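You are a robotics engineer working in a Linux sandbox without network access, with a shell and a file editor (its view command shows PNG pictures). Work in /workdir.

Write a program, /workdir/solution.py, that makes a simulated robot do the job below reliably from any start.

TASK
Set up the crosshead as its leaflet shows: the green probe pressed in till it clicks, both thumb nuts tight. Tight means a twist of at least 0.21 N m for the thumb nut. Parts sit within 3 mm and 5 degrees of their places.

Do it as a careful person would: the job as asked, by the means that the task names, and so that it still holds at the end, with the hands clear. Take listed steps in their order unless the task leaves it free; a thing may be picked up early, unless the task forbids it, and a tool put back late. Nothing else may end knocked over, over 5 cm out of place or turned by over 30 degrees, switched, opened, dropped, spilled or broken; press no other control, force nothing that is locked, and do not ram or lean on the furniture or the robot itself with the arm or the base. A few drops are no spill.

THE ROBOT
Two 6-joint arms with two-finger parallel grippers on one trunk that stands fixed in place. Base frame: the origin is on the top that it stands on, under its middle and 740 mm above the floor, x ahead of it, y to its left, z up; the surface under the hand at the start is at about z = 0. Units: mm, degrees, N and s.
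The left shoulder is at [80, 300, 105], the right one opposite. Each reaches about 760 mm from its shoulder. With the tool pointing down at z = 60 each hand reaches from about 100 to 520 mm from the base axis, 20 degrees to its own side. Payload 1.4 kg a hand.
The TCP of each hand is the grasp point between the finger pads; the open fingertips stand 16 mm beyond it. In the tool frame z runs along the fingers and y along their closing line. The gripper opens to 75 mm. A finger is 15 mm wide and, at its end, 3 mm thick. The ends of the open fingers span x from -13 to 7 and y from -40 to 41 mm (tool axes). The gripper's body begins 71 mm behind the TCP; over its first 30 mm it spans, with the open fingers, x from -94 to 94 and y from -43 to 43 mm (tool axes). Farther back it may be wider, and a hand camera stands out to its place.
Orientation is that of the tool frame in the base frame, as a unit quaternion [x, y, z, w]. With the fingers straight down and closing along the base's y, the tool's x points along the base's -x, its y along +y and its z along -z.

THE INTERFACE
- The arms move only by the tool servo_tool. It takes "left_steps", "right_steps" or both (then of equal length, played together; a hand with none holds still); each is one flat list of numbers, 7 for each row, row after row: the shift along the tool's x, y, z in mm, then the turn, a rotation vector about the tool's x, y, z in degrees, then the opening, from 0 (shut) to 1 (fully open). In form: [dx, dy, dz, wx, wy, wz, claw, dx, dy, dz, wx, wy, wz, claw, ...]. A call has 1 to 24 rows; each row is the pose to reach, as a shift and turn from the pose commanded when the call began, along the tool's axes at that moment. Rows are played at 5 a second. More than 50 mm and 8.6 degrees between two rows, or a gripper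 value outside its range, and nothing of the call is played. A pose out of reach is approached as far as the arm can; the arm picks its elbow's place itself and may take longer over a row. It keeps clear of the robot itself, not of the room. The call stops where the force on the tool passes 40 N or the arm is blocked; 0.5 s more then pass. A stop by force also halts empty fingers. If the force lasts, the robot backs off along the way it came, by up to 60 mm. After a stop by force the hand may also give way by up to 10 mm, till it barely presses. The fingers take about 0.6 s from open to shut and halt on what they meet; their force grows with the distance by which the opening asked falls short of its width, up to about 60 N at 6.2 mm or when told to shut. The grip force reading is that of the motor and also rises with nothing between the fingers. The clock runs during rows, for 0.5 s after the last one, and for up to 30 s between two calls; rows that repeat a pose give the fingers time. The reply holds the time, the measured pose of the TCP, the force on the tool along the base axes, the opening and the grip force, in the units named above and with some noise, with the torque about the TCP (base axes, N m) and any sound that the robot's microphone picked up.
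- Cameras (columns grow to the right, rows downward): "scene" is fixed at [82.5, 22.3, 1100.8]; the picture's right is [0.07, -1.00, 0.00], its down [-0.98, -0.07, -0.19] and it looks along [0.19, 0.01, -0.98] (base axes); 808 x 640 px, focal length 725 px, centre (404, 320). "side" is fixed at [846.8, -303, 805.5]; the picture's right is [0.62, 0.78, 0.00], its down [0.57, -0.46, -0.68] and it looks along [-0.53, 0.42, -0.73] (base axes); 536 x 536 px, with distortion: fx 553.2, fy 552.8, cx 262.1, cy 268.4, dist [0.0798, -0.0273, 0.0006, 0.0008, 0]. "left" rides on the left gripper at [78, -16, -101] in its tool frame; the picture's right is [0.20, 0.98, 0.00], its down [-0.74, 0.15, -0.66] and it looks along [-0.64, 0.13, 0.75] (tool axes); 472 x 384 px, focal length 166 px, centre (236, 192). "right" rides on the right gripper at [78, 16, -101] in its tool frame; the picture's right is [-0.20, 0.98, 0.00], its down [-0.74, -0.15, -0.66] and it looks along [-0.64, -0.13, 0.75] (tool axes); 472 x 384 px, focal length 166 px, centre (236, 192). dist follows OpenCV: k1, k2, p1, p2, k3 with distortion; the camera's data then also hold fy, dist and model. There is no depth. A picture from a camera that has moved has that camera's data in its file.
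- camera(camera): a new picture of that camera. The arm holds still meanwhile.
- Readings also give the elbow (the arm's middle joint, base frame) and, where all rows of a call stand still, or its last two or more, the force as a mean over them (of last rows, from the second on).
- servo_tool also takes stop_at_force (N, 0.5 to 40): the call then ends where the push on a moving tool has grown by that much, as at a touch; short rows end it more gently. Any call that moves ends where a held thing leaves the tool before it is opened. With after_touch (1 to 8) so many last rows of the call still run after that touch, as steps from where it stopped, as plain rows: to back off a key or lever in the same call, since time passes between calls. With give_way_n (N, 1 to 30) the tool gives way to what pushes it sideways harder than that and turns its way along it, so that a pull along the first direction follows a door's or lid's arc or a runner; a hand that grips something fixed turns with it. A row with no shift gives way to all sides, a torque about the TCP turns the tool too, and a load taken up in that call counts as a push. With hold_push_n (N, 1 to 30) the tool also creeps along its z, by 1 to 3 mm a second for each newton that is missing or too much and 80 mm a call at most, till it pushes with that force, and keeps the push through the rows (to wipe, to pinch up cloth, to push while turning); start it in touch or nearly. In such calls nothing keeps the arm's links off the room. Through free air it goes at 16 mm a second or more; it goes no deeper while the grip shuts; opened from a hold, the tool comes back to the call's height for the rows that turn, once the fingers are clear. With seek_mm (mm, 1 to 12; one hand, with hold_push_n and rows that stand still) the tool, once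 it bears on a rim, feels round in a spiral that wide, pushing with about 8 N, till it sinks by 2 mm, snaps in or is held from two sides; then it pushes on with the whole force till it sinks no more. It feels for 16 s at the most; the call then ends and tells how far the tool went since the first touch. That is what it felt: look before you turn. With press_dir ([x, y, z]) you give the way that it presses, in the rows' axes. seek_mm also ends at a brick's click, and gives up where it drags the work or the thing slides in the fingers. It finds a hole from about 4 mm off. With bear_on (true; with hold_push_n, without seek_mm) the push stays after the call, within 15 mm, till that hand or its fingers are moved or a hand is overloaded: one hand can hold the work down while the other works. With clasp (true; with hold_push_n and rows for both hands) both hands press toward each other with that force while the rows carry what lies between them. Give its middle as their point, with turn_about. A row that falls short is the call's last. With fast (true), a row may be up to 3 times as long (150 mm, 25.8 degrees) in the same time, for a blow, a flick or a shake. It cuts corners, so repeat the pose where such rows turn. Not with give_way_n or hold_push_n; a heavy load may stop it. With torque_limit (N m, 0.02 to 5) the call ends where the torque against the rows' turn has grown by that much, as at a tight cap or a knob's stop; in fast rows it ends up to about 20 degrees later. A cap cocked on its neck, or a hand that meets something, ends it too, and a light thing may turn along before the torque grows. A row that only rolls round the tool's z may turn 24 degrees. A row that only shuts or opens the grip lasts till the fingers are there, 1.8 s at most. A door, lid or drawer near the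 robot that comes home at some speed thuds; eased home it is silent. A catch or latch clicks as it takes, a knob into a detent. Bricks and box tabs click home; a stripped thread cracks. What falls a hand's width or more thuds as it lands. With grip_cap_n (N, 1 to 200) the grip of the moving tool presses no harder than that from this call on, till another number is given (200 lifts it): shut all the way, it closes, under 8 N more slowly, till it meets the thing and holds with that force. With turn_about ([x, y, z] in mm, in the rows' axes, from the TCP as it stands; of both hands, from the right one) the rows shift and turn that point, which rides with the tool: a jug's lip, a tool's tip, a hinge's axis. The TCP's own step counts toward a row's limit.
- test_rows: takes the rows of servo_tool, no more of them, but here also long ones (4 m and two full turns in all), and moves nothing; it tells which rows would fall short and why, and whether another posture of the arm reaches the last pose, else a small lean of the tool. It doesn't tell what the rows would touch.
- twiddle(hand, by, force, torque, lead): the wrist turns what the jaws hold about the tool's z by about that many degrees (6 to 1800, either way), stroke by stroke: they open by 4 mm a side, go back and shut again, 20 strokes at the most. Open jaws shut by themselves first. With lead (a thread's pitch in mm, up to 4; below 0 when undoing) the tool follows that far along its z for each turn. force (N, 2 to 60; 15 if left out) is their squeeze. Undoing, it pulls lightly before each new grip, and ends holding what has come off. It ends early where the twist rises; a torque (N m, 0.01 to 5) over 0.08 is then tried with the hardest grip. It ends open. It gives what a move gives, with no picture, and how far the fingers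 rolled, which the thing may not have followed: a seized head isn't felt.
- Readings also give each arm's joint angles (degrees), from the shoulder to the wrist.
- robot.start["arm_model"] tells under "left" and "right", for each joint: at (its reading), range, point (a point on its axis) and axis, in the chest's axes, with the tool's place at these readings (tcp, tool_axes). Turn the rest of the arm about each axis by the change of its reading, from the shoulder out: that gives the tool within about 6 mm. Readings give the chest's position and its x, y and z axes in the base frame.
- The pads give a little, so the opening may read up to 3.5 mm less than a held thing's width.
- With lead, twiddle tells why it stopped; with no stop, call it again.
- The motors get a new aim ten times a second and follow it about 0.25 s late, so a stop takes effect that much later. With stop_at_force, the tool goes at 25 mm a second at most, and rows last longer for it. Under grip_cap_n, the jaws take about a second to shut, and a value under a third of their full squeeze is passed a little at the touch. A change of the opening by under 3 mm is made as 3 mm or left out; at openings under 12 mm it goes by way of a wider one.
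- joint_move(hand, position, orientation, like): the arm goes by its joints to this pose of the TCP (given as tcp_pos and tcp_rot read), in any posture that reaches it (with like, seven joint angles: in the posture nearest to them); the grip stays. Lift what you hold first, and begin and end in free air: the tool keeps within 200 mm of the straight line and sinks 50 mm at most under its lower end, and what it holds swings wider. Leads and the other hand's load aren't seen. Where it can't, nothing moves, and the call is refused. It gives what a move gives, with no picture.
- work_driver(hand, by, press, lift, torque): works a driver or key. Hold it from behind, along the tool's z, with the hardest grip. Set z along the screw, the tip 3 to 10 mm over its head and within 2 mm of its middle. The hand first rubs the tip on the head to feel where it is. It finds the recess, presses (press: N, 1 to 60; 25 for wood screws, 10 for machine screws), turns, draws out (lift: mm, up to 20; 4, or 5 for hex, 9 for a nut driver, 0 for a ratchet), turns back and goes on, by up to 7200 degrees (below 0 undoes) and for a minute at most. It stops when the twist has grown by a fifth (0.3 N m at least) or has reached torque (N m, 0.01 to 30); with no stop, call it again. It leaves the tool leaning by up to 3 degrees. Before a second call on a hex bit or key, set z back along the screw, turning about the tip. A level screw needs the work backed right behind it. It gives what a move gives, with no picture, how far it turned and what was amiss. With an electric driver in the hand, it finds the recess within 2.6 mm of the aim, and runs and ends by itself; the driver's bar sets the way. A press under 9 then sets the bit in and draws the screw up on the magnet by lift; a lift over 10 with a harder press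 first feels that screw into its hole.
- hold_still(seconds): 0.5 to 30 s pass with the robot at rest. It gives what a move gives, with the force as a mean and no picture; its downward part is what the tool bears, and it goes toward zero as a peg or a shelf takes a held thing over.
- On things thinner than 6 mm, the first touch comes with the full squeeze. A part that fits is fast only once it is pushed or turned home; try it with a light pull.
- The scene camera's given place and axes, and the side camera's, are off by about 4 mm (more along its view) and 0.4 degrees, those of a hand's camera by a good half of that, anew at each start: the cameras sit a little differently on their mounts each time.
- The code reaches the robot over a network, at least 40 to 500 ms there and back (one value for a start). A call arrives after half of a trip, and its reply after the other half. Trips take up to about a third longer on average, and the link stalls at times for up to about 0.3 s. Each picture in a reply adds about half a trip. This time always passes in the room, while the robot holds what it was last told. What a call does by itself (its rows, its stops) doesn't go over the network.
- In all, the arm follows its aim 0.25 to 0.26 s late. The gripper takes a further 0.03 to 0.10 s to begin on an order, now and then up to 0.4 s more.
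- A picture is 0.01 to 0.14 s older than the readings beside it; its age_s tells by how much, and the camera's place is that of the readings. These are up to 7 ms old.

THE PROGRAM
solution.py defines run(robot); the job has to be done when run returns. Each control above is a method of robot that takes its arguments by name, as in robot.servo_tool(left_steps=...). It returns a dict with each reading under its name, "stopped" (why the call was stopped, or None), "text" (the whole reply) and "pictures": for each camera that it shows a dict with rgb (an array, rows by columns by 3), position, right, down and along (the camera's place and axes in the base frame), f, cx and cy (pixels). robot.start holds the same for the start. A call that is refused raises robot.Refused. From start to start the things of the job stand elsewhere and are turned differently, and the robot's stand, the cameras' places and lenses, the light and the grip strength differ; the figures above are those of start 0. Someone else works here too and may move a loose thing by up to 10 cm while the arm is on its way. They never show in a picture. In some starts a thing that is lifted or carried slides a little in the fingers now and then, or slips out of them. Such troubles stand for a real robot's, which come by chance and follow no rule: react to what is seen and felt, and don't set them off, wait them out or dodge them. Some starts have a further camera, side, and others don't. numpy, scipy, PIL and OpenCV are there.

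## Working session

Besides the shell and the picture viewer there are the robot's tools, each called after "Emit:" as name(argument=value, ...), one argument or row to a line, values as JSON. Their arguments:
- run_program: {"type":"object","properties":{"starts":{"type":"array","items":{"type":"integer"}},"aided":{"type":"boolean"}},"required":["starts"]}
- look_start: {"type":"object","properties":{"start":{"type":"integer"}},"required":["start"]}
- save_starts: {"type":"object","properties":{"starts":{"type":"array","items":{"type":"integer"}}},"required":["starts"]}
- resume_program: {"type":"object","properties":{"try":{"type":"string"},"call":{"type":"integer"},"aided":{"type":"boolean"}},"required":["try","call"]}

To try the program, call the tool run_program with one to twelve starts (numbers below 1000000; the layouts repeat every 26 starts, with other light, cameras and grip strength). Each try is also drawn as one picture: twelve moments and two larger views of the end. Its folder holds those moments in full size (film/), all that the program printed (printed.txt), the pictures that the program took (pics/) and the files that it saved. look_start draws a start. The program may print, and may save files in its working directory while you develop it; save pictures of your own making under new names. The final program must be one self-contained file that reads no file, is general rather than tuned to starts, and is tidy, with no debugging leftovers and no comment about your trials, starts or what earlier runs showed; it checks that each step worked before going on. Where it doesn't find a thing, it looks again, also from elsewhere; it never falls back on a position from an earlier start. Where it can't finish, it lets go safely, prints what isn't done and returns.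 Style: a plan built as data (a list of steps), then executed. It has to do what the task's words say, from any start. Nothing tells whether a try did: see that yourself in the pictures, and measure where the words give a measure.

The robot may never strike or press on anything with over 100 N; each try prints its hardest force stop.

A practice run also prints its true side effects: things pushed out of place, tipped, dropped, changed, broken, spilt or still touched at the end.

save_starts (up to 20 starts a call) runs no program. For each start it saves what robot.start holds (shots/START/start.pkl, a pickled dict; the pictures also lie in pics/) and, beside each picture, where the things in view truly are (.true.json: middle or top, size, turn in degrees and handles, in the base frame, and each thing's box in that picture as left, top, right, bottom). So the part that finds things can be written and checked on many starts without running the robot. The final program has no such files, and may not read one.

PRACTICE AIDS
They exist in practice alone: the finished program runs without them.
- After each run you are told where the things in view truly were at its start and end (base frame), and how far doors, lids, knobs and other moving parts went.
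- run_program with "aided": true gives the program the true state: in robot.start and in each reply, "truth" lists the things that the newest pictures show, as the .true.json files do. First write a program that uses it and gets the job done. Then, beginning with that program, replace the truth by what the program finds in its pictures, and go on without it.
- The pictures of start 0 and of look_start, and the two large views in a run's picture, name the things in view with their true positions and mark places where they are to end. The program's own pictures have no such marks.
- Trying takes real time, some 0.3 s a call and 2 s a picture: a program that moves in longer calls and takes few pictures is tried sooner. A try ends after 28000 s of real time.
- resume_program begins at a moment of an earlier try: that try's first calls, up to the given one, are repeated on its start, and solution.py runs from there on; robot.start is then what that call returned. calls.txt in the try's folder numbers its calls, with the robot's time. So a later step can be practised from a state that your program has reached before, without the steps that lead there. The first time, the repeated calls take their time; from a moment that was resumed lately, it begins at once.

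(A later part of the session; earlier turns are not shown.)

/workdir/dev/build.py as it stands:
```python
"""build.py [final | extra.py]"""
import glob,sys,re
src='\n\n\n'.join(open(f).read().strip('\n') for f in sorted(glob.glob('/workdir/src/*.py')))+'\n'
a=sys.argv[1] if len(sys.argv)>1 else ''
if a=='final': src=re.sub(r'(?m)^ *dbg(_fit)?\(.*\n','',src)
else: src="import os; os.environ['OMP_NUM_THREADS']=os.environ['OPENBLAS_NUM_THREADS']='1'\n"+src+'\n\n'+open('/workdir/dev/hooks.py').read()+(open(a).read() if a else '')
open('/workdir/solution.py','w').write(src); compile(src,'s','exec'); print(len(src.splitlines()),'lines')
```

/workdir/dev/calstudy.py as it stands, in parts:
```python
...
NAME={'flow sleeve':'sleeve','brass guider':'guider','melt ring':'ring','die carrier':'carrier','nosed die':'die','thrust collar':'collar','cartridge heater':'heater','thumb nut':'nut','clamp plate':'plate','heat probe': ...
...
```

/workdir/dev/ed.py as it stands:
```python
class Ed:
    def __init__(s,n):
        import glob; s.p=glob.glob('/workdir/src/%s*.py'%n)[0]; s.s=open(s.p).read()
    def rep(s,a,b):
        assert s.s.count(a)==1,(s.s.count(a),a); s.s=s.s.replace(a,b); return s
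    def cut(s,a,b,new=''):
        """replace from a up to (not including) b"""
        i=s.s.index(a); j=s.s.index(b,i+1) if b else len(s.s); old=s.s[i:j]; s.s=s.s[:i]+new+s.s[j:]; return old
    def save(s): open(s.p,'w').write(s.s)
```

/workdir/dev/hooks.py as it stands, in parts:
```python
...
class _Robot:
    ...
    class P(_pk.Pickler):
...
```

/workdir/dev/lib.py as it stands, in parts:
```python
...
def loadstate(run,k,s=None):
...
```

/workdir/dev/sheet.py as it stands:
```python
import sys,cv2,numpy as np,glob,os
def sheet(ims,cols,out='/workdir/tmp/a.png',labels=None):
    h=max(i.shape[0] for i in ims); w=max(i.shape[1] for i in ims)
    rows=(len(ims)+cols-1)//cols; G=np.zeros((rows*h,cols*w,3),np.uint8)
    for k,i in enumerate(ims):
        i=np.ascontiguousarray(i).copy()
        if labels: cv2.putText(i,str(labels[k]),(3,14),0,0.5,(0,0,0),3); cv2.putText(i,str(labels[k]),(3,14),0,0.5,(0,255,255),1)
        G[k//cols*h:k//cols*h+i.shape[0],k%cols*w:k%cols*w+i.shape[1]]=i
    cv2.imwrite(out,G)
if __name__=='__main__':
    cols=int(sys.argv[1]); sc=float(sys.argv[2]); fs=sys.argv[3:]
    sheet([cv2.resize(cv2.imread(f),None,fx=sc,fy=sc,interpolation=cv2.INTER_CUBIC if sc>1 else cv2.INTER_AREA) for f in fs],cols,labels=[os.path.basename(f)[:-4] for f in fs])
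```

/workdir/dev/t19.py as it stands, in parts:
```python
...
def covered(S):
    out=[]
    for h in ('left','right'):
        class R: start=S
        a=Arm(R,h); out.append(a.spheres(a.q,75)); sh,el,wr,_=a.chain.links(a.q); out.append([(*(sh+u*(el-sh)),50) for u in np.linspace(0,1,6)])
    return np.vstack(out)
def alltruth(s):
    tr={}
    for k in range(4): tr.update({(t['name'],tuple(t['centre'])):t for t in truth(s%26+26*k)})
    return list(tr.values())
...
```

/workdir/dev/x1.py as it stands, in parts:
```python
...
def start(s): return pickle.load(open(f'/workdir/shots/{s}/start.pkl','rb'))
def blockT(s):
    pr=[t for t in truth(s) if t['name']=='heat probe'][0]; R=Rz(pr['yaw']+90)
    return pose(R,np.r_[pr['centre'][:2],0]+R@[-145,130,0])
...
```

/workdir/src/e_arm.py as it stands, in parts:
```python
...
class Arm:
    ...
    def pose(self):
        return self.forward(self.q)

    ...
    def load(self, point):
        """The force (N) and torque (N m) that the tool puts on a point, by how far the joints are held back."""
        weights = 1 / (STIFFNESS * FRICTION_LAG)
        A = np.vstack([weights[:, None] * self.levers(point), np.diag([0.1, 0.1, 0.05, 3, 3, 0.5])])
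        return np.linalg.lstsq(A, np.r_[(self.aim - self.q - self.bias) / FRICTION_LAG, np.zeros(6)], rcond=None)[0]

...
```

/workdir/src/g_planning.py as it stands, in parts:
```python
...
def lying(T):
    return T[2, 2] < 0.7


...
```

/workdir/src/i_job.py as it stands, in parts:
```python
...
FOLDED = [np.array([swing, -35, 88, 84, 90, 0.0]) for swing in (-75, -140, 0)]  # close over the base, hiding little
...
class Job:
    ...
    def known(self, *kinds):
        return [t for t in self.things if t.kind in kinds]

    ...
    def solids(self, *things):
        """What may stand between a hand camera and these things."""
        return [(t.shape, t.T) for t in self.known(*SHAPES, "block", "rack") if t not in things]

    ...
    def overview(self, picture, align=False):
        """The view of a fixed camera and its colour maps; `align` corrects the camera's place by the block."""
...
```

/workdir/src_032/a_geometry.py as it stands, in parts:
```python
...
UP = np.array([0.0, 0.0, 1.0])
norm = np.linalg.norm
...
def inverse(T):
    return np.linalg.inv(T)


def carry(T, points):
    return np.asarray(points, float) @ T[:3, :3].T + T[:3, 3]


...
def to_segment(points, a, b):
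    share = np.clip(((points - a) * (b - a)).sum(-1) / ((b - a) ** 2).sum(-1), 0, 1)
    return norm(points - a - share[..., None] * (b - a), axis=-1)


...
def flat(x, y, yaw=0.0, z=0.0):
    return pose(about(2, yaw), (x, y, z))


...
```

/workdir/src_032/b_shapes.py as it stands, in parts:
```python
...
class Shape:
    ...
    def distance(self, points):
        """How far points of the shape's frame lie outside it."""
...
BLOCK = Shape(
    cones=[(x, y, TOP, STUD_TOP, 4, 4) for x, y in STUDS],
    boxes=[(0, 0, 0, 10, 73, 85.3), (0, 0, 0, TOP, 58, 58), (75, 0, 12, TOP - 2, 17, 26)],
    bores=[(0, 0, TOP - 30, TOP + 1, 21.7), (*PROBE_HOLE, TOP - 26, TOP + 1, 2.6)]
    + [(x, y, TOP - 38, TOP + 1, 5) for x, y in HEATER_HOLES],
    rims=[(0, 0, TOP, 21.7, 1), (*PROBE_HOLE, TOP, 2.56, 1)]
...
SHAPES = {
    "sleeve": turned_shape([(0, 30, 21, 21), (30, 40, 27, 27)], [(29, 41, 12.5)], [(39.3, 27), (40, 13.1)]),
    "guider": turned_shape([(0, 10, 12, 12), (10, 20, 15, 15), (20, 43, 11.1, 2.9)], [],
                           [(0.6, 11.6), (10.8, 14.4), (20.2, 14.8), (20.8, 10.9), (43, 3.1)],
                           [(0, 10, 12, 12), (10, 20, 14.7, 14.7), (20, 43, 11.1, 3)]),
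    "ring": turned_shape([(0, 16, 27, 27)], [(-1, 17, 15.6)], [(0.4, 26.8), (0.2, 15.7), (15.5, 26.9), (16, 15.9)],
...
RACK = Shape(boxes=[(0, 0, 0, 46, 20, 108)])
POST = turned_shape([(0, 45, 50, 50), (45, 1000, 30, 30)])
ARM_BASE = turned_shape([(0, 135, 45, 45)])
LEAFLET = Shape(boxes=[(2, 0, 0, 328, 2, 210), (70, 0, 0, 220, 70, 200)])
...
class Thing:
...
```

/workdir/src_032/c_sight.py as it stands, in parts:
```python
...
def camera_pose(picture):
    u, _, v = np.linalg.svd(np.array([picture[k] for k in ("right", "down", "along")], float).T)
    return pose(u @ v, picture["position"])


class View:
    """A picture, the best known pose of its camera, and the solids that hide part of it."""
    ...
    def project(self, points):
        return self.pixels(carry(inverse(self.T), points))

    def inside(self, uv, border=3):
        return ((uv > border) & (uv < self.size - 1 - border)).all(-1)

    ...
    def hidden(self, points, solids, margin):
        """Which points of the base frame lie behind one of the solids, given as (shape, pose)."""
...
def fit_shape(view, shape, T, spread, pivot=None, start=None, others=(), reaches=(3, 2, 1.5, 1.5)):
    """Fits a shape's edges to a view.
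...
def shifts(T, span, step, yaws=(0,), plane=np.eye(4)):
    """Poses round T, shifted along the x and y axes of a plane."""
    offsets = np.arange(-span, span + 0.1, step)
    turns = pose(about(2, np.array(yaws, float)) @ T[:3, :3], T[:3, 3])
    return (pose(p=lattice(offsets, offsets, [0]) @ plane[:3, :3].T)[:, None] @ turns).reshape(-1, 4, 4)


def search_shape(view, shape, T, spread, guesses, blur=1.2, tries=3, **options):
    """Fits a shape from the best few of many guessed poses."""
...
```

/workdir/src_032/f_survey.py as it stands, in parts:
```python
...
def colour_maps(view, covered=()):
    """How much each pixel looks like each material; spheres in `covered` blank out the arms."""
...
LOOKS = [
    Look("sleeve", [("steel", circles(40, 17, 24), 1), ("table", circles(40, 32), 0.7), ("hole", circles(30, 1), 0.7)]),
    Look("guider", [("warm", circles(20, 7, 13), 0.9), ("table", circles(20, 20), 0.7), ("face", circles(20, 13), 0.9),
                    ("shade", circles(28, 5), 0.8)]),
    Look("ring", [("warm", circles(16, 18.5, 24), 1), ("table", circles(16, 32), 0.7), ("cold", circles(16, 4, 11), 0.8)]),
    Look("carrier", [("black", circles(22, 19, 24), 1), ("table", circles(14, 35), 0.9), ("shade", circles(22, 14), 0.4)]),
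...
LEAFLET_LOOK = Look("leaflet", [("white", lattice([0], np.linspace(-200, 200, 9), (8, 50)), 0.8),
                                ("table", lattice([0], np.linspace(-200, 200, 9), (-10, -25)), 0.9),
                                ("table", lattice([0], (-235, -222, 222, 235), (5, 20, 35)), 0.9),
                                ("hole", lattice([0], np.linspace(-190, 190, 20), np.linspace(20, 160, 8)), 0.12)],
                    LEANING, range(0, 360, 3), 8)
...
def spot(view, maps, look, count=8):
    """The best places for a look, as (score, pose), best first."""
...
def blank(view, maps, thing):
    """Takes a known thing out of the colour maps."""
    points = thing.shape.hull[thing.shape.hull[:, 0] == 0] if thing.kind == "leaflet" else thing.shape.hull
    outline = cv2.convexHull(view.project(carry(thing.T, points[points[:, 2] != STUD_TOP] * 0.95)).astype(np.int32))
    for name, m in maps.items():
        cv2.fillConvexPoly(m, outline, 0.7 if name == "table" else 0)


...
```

View /workdir/tmp/a.png

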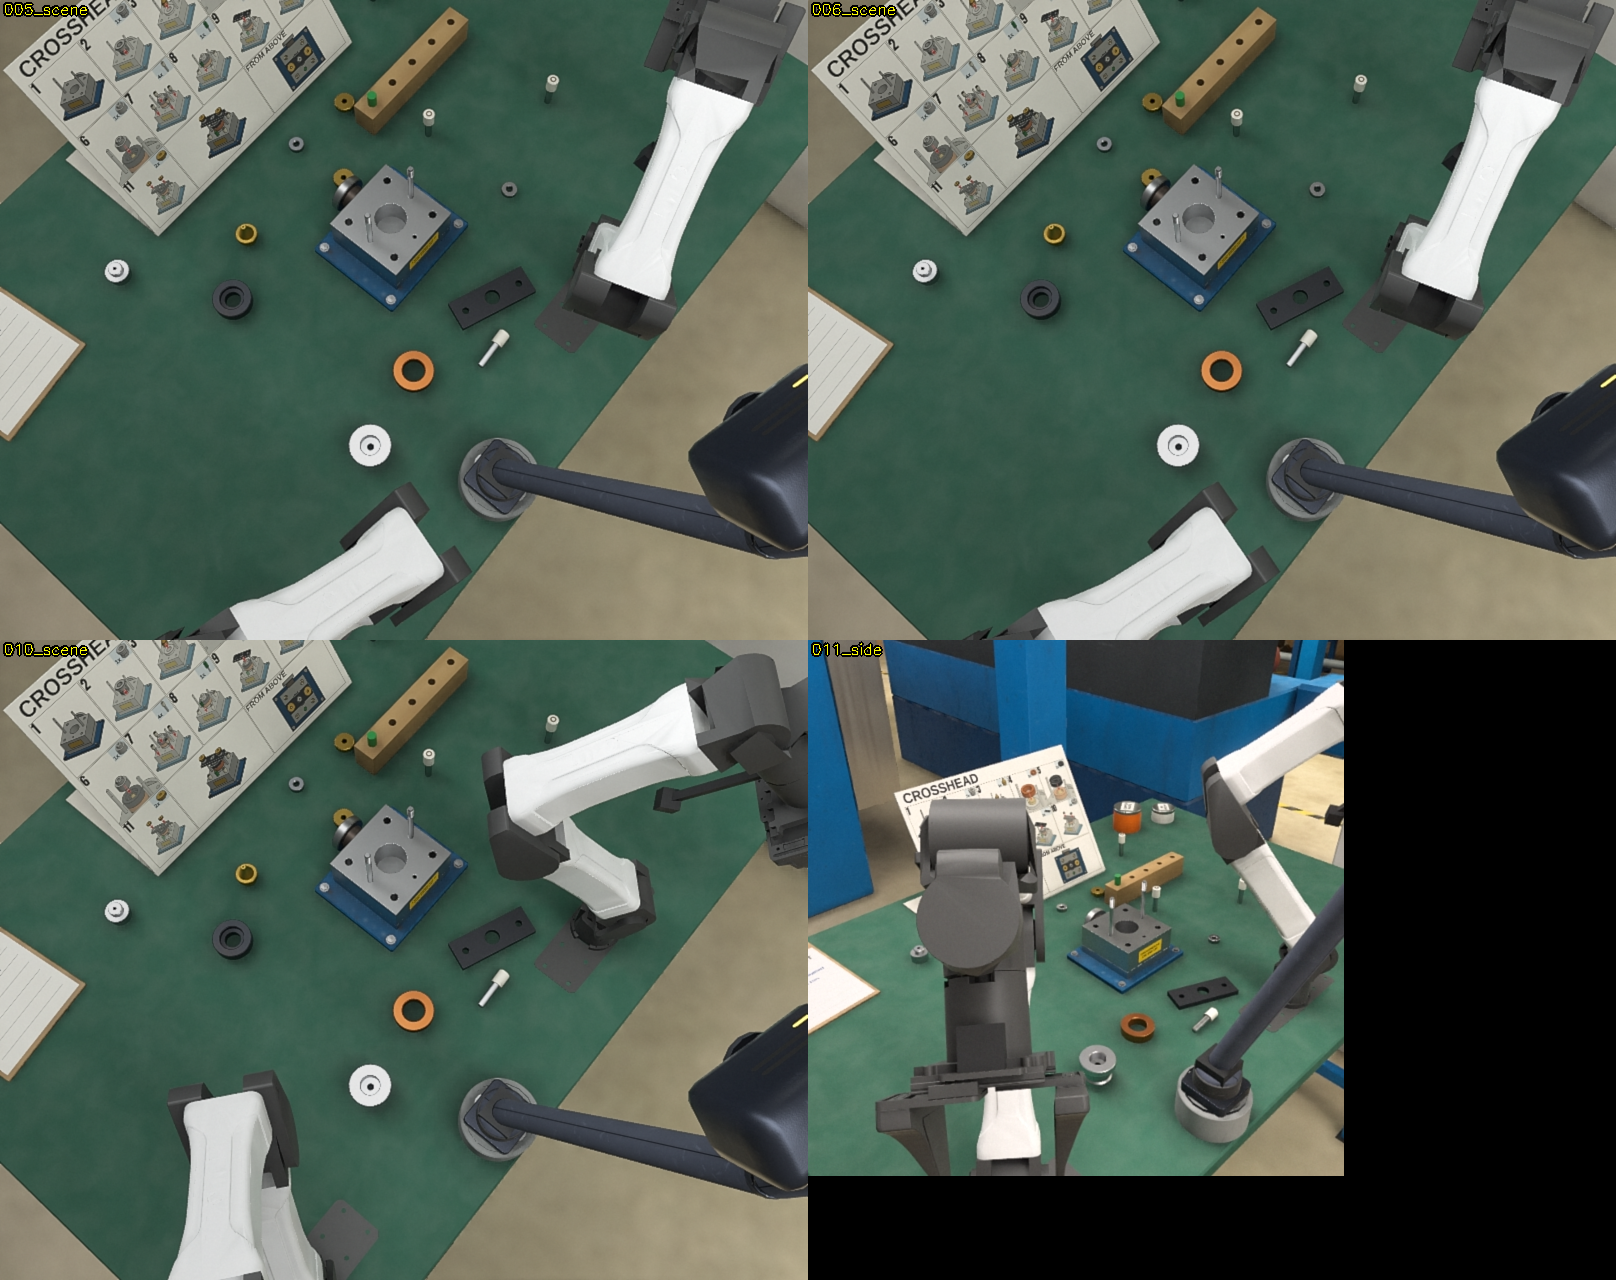

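```bash
cd /workdir/runs/032_start13/pics; python /workdir/dev/sheet.py 2 1 336_scene.png 347_scene.png; ls /workdir/shots | tr '\n' ' '; ls /workdir/shots/0 /workdir/shots/0/pics; cat /workdir/dev/x1.py | head -40; cat /workdir/dev/t19.py | head -40
```

```text
0 1 10 100 101 102 103 11 12 13 14 15 16 17 18 19 2 20 21 22 23 24 25 26 27 28 29 3 30 31 32 33 34 35 36 37 38 39 4 40 41 42 43 44 45 46 47 48 49 5 50 51 52 53 54 55 56 57 58 59 6 60 61 62 63 64 65 66 67 68 69 7 70 71 72 73 74 75 76 77 78 79 8 80 81 82 83 84 85 86 87 88 89 9 90 91 92 93 94 95 96 97 98 99 /workdir/shots/0:
pics
start.pkl

/workdir/shots/0/pics:
000_left.json
000_left.png
000_left.true.json
000_right.json
000_right.png
000_right.true.json
000_scene.json
000_scene.png
000_scene.true.json
000_side.json
000_side.png
000_side.true.json
from x0 import *
import glob
from sheet import sheet
np.set_printoptions(precision=2,suppress=True,linewidth=200)
def camT(P):
    R=np.array([P['right'],P['down'],P['along']],float).T; u,_,v=np.linalg.svd(R); return pose(u@v,P['position'])
def proj(P,X,T=None):
    T=camT(P) if T is None else T
    v=(np.asarray(X,float)-T[:3,3])@T[:3,:3]; x,y=v[...,0]/v[...,2],v[...,1]/v[...,2]
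    if P.get('dist') is not None:
        k1,k2,p1,p2,k3=P['dist']; r=x*x+y*y; g=1+r*(k1+r*(k2+r*k3))
        x,y=x*g+2*p1*x*y+p2*(r+2*x*x),y*g+p1*(r+2*y*y)+2*p2*x*y
    return np.stack([P['cx']-.5+P['f']*x,P['cy']-.5+P.get('fy',P['f'])*y],-1)
def sample(img,uv,interp=cv2.INTER_CUBIC):
    uv=uv.astype(np.float32); return cv2.remap(img,uv[...,0],uv[...,1],interp)
def truth(s):
    T={}
    for f in glob.glob(f'/workdir/shots/{s}/pics/*.true.json'):
        for t in json.load(open(f))['things']: T[(t['name'],tuple(t['centre']))]=t
    return list(T.values())
def start(s): return pickle.load(open(f'/workdir/shots/{s}/start.pkl','rb'))
def blockT(s):
    pr=[t for t in truth(s) if t['name']=='heat probe'][0]; R=Rz(pr['yaw']+90)
    return pose(R,np.r_[pr['centre'][:2],0]+R@[-145,130,0])
def loadlog(run):
    out=[]
    for e in pickle.load(open(f'{run}/log.pkl','rb')):
        for c,P in e['reply'].get('pictures',{}).items(): out.append(dict(P,name=c,last=e['last'],n=e['n'],cmd=e['cmd'],truth=e['reply'].get('truth')))
    return out
def loadpics(run):
    out=[]
    for f in sorted(glob.glob(f'{run}/pics/*[tde].json')):
        if 'true' in f: continue
        P=json.load(open(f)); P['rgb']=cv2.imread(f[:-4]+'png')[:,:,::-1].copy(); P['name']=f[:-5].split('_')[-1]; P['id']=os.path.basename(f)[:-5]; out.append(P)
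    return out
def facing(P,p,half=45,px=300,T=None):
    T=camT(P) if T is None else T
    d=np.array(p)-T[:3,3]; d/=np.linalg.norm(d); r=np.cross(d,[0,0,1]); r/=np.linalg.norm(r); dn=np.cross(d,r)
    g=(np.arange(px)-px/2+.5)*2*half/px
    return sample(P['rgb'][:,:,::-1].copy(),proj(P,p+g[None,:,None]*r+g[:,None,None]*dn,T))
"""survey candidates for starts -> tmp/cand_<s>.pkl"""
from lib import *
from calstudy import NAME
from x1 import blockT
import sys
def covered(S):
    out=[]
    for h in ('left','right'):
        class R: start=S
        a=Arm(R,h); out.append(a.spheres(a.q,75)); sh,el,wr,_=a.chain.links(a.q); out.append([(*(sh+u*(el-sh)),50) for u in np.linspace(0,1,6)])
    return np.vstack(out)
def alltruth(s):
    tr={}
    for k in range(4): tr.update({(t['name'],tuple(t['centre'])):t for t in truth(s%26+26*k)})
    return list(tr.values())
if __name__=='__main__':
  for s in map(int,sys.argv[1:]):
    S=start(s); out={}; B=blockT(s%26); cov=covered(S)
    for cam in ('scene','side'):
        P=S['pictures'][cam]; v=View(P,camera_pose(P)); maps=colour_maps(v,cov)
        f=search_shape(v,BLOCK,B,np.array([20,20,5,0,0,1]),shifts(B,30,2),reaches=(4,3,2,1.5))
        if f.agreement>.5: v.T=B@inverse(f.T)@v.T
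        things=[Thing('block',BLOCK,B),Thing('base',ARM_BASE,flat(60,300)),Thing('base',ARM_BASE,flat(60,-300))]
        c=[T for sc,T in spot(v,maps,LEAFLET_LOOK,30) if abs((bearing(T[:,0])-bearing(B[:,0])+180)%360-180)<5] if cam=='scene' else c
        if c: things.append(Thing('leaflet',LEAFLET,c[0]))
        for t in things: blank(v,maps,t)
        found=spot_parts(v,maps,SHAPES,[(RACK,B@flat(145,-218))])
        vis=[t for t in alltruth(s) if t['name'] in NAME and v.inside(v.project(np.array(t['centre'],float)),14) and (to_segment(cov[:,:3],np.array(t['centre'],float),v.T[:3,3])-cov[:,3]).min()>20
             and not v.hidden(np.array([t['centre']],float),[(x.shape,x.T) for x in things]+[(RACK,B@flat(145,-218))]*(t['name']!='heat probe'),12)[0]]
        for sc,t in found:
            if sc>.8: blank(v,maps,t)
        blank(v,maps,Thing('rack',RACK,B@flat(145,-218)))
        out[cam]=(f.agreement,[(sc,t.kind,t.T) for sc,t in found],vis,[(sc,T[:2,3]) for sc,T in spot(v,maps,TIN_LOOK,5)])
    pickle.dump(out,open(f'/workdir/tmp/cand_{s}.pkl','wb'))
```

View /workdir/tmp/a.png

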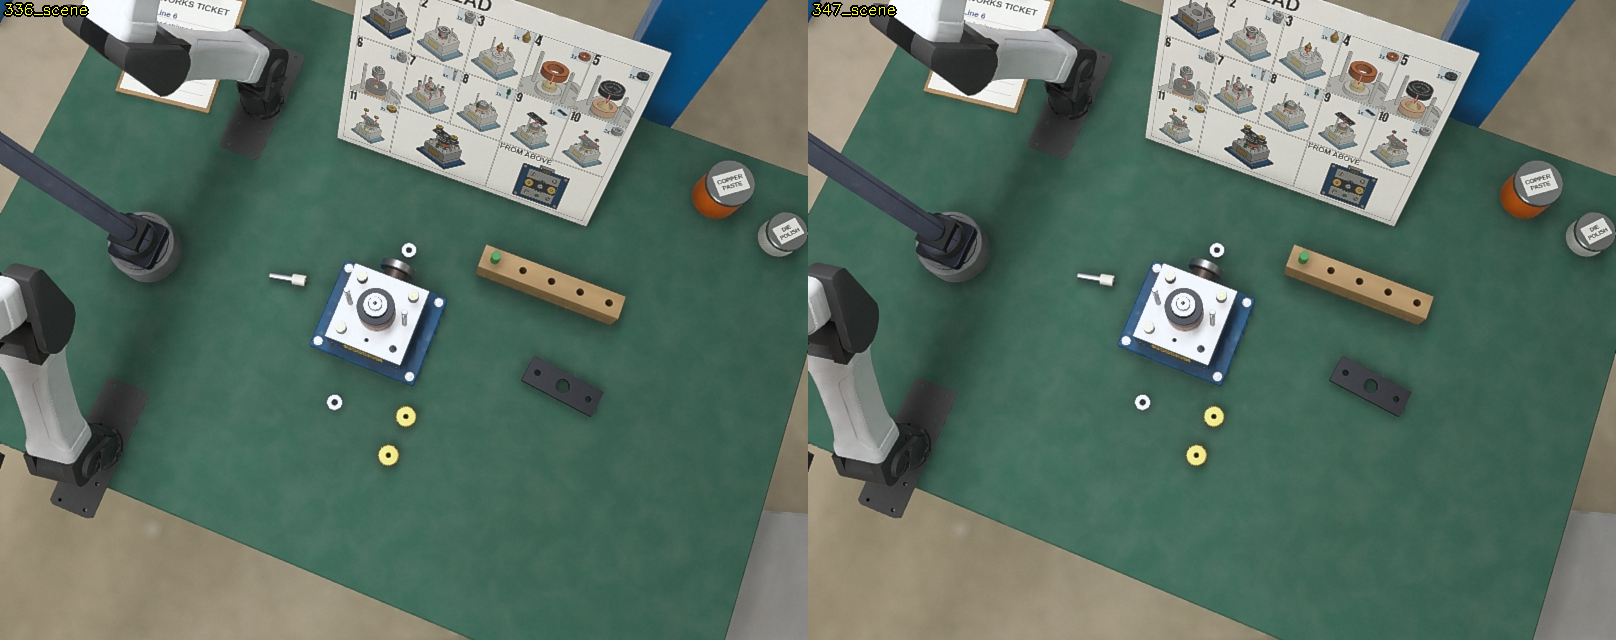

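```bash
cd /workdir/dev; cat > t40.py <<'EOF'
from lib import *
def pic(run,n):
    fn=f'/workdir/runs/{run}/pics/{n}'; P=json.load(open(fn+'.json')); P['rgb']=cv2.imread(fn+'.png')[:,:,::-1].copy(); return P
if __name__=='__main__':
  for run,k,n,al in (('032_start13',13,'336_scene',False),('032_start18',12,'310_side',True),('032_start18',12,'306_scene',False)):
    job=loadstate(run,k)
    for a in job.arms: a.q=FOLDED[1 if al else 0]
    view,maps=job.overview(pic(run,n),al)
    for t in job.known("block", "leaflet", "base", "post"): blank(view,maps,t)
    for look in (LOOKS[5],LOOKS[-1]):
        for sc,T in spot(view,maps,look):
            shape, spread = SHAPES[look.kind], np.array([3, 3, 0, 0, 0, 5 * (len(look.yaws) > 1)])
            fit = fit_shape(view, shape, T, spread, pose(p=T[:3, 3]), others=job.solids())
            print(run,n,'lying' if lying(T) else 'stand','%.2f'%sc,T[:3,3],T[:2,2],'agree %.2f'%fit.agreement,fit.count,view.project(T[:3,3]))
EOF
python t40.py
```

```text
032_start13 336_scene stand 1.00 [612.76 266.11   0.  ] [0. 0.] agree 0.31 154 [574.77 231.76]
032_start13 336_scene stand 1.00 [256.65  22.85   0.  ] [0. 0.] agree 0.34 140 [305.38 289.98]
032_start13 336_scene stand 0.84 [222.54 257.22   0.  ] [0. 0.] agree 0.19 156 [343.35 150.48]
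032_start13 336_scene stand 0.81 [198.75 346.44   0.  ] [0. 0.] agree 0.45 161 [350.94  97.79]
032_start13 336_scene stand 0.81 [194.34 361.12   0.  ] [0. 0.] agree 0.35 161 [351.89  89.17]
032_start13 336_scene stand 0.81 [202.99 328.14   0.  ] [0. 0.] agree 0.39 159 [349.04 108.34]
032_start13 336_scene stand 0.79 [219.68 272.03   0.  ] [0. 0.] agree 0.27 156 [345.25 141.87]
032_start13 336_scene stand 0.79 [189.91 375.88   0.  ] [0. 0.] agree 0.28 161 [352.84  80.53]
032_start13 336_scene lying 1.05 [196.93  25.56   4.6 ] [0.99 0.14] agree 0.65 175 [270.21 273.79]
032_start13 336_scene lying 0.57 [624.54 265.74   4.6 ] [-0.1   0.99] agree 0.34 149 [582.47 233.74]
032_start13 336_scene lying 0.56 [203.56 272.12   4.6 ] [-0.1   0.99] agree 0.38 156 [335.79 137.12]
032_start13 336_scene lying 0.50 [624.48 335.89   4.6 ] [-0.1  -0.99] agree 0.61 172 [596.96 194.22]
032_start13 336_scene lying 0.48 [217.92 262.     4.6 ] [-0.37  0.92] agree 0.42 151 [341.61 145.7 ]
032_start13 336_scene lying 0.48 [619.89 282.45   4.6 ] [0.03 0.99] agree 0.49 156 [583.15 223.2 ]
032_start13 336_scene lying 0.44 [609.06 266.04   4.6 ] [0.31 0.95] agree 0.29 155 [573.18 230.06]
032_start13 336_scene lying 0.44 [198.46 328.4    4.6 ] [ 0.17 -0.98] agree 0.52 173 [346.32 105.91]
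032_start18 310_side stand 0.83 [ 518.63 -330.86    0.  ] [0. 0.] agree 0.17 123 [294.57 251.05]
032_start18 310_side stand 0.77 [ 578.26 -451.4     0.  ] [0. 0.] agree 0.32 174 [312.23 223.95]
032_start18 310_side stand 0.76 [ 537.6  -343.85    0.  ] [0. 0.] agree 0.22 153 [292.62 245.85]
032_start18 310_side stand 0.73 [ 557.11 -357.21    0.  ] [0. 0.] agree 0.18 173 [290.67 240.64]
032_start18 310_side stand 0.70 [ 572.2  -369.17    0.  ] [0. 0.] agree 0.17 173 [289.69 236.47]
032_start18 310_side stand 0.68 [ 585.69 -376.24    0.  ] [0. 0.] agree 0.20 175 [287.74 233.34]
032_start18 310_side stand 0.68 [ 471.94 -165.42    0.  ] [0. 0.] agree 0.29 174 [253.54 288.43]
032_start18 310_side stand 0.67 [683.32  56.91   0.  ] [0. 0.] agree 0.15 172 [102.28 287.4 ]
032_start18 310_side lying 0.56 [ 628.27 -506.89    4.6 ] [ 0.67 -0.74] agree 0.66 160 [312.95 207.99]
032_start18 310_side lying 0.55 [ 563.42 -389.58    4.6 ] [ 0.91 -0.4 ] agree 0.40 161 [298.66 233.15]
032_start18 310_side lying 0.54 [-52.46  12.23   4.6 ] [ 0.17 -0.98] agree 0.23 160 [418.7  499.18]
032_start18 310_side lying 0.51 [ 575.59 -398.52    4.6 ] [ 0.91 -0.4 ] agree 0.44 161 [297.6  229.99]
032_start18 310_side lying 0.49 [ 683.54 -548.27    4.6 ] [-0.88  0.47] agree 0.36 161 [308.29 195.82]
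032_start18 310_side lying 0.49 [-51.64  28.86   4.6 ] [ 0.03 -0.99] agree 0.27 159 [410.78 506.05]
032_start18 310_side lying 0.47 [ 661.16 -564.74    4.6 ] [-0.37  0.92] agree 0.33 161 [319.03 196.71]
032_start18 310_side lying 0.40 [ 561.09 -369.88    4.6 ] [ 0.67 -0.74] agree 0.24 160 [293.39 236.38]
032_start18 306_scene stand 1.01 [ 102.76 -158.67    0.  ] [0. 0.] agree 0.52 129 [497.95 347.98]
032_start18 306_scene stand 0.88 [558.81  22.9    0.  ] [0. 0.] agree 0.26 108 [168.61 245.28]
032_start18 306_scene stand 0.87 [ 561.57 -373.29    0.  ] [0. 0.] agree 0.19 165 [348.89  62.89]
032_start18 306_scene stand 0.81 [ 620.88 -400.12    0.  ] [0. 0.] agree 0.22 158 [331.59  30.92]
032_start18 306_scene stand 0.81 [ 577.7  -382.73    0.  ] [0. 0.] agree 0.23 165 [345.05  53.2 ]
032_start18 306_scene stand 0.80 [ 599.77 -392.05    0.  ] [0. 0.] agree 0.24 165 [338.32  41.58]
032_start18 306_scene stand 0.79 [ 100.66 -117.86    0.  ] [0. 0.] agree 0.21 140 [480.76 370.96]
032_start18 306_scene stand 0.79 [ 102.22 -143.07    0.  ] [0. 0.] agree 0.18 131 [491.26 356.6 ]
032_start18 306_scene lying 1.05 [ 105.42 -120.63    4.6 ] [ 0.03 -0.99] agree 0.74 111 [479.57 366.41]
032_start18 306_scene lying 0.65 [ 576.96 -399.42    4.6 ] [ 0.96 -0.27] agree 0.44 157 [352.3   44.63]
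032_start18 306_scene lying 0.49 [ 626.77 -419.13    4.6 ] [-0.88  0.47] agree 0.45 169 [336.56  19.18]
032_start18 306_scene lying 0.49 [ 568.08 -384.84    4.6 ] [ 0.84 -0.53] agree 0.31 160 [350.45  53.89]
032_start18 306_scene lying 0.47 [631.05  26.22   4.6 ] [-0.97 -0.21] agree 0.27 98 [130.53 216.04]
032_start18 306_scene lying 0.42 [ 104.17 -179.17    4.6 ] [0.03 0.99] agree 0.27 125 [506.64 335.44]
032_start18 306_scene lying 0.40 [563.62  14.47   4.6 ] [1. 0.] agree 0.56 97 [169.55 237.85]
032_start18 306_scene lying 0.40 [ 602.58 -412.03    4.6 ] [ 0.96 -0.27] agree 0.38 140 [345.2   30.45]
```

```bash
cd /workdir/dev; cat > t41.py <<'EOF'
"""candidates with colour score and agreement -> tmp/c2_<s>.pkl"""
from lib import *
from calstudy import NAME
from x1 import blockT
from t19 import covered, alltruth
import sys
for s in map(int,sys.argv[1:]):
    S=start(s); out={}; B=blockT(s%26); cov=covered(S); leaf=pickle.load(open(f'/workdir/tmp/leaf{s%26}.pkl','rb'))
    for cam in ('scene','side'):
        P=S['pictures'][cam]; v=View(P,camera_pose(P)); maps=colour_maps(v,cov)
        f=search_shape(v,BLOCK,B,np.array([20,20,5,0,0,1]),shifts(B,30,2),reaches=(4,3,2,1.5))
        if f.agreement>.5: v.T=B@inverse(f.T)@v.T
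        things=[Thing('block',BLOCK,B),Thing('base',ARM_BASE,flat(60,300)),Thing('base',ARM_BASE,flat(60,-300)),Thing('post',POST,np.eye(4))]
        c=[T for sc,T in spot(v,maps,LEAFLET_LOOK,1)] if cam=='scene' else c
        if c: things.append(Thing('leaflet',LEAFLET,c[0]))
        for t in things: blank(v,maps,t)
        hid=[(RACK,B@flat(145,-218)),(BLOCK,B)]; found=[]
        for look in LOOKS:
            shape, spread = SHAPES[look.kind], np.array([3, 3, 0, 0, 0, 5 * (len(look.yaws) > 1)])
            for score, T in spot(v, maps, look,12):
                fit = fit_shape(v, shape, T, spread, pose(p=T[:3, 3]), others=hid)
                if min(t.shape.distance(carry(inverse(t.T), fit.T[:3,3] + 5 * UP)) for t in things) > 10 and min(norm(fit.T[:2,3]-(60,y)) for y in (300,-300))<850:
                    found.append((look.kind,score,fit.agreement,fit.count,fit.T))
        vis=[t for t in alltruth(s) if t['name'] in NAME and v.inside(v.project(np.array(t['centre'],float)),14) and (to_segment(cov[:,:3],np.array(t['centre'],float),v.T[:3,3])-cov[:,3]).min()>20
             and not v.hidden(np.array([t['centre']],float),[(x.shape,x.T) for x in things]+[(RACK,B@flat(145,-218))]*(t['name']!='heat probe'),12)[0]]
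        out[cam]=(f.agreement,found,vis,v.T,c)
    pickle.dump(out,open(f'/workdir/tmp/c2_{s}.pkl','wb'))
EOF
(OMP_NUM_THREADS=1 nice python t41.py $(seq 0 103) > /tmp/t41.txt 2>&1 &) ; cat > /tmp/e.py <<'EOF'
from ed import Ed
e=Ed('i_')
e.rep('''        return sum(t.kind == thing.kind and norm(t.place - thing.place) < 25 for t in self.doubts)''',
'''        return sum(t.kind == thing.kind and lying(t.T) == lying(thing.T) and norm(t.place - thing.place) < 25
                   for t in self.doubts)''')
e.save()
EOF
PYTHONPATH=. python /tmp/e.py; python build.py; sleep 20; cat /tmp/t41.txt
```

```text
2013 lines
```

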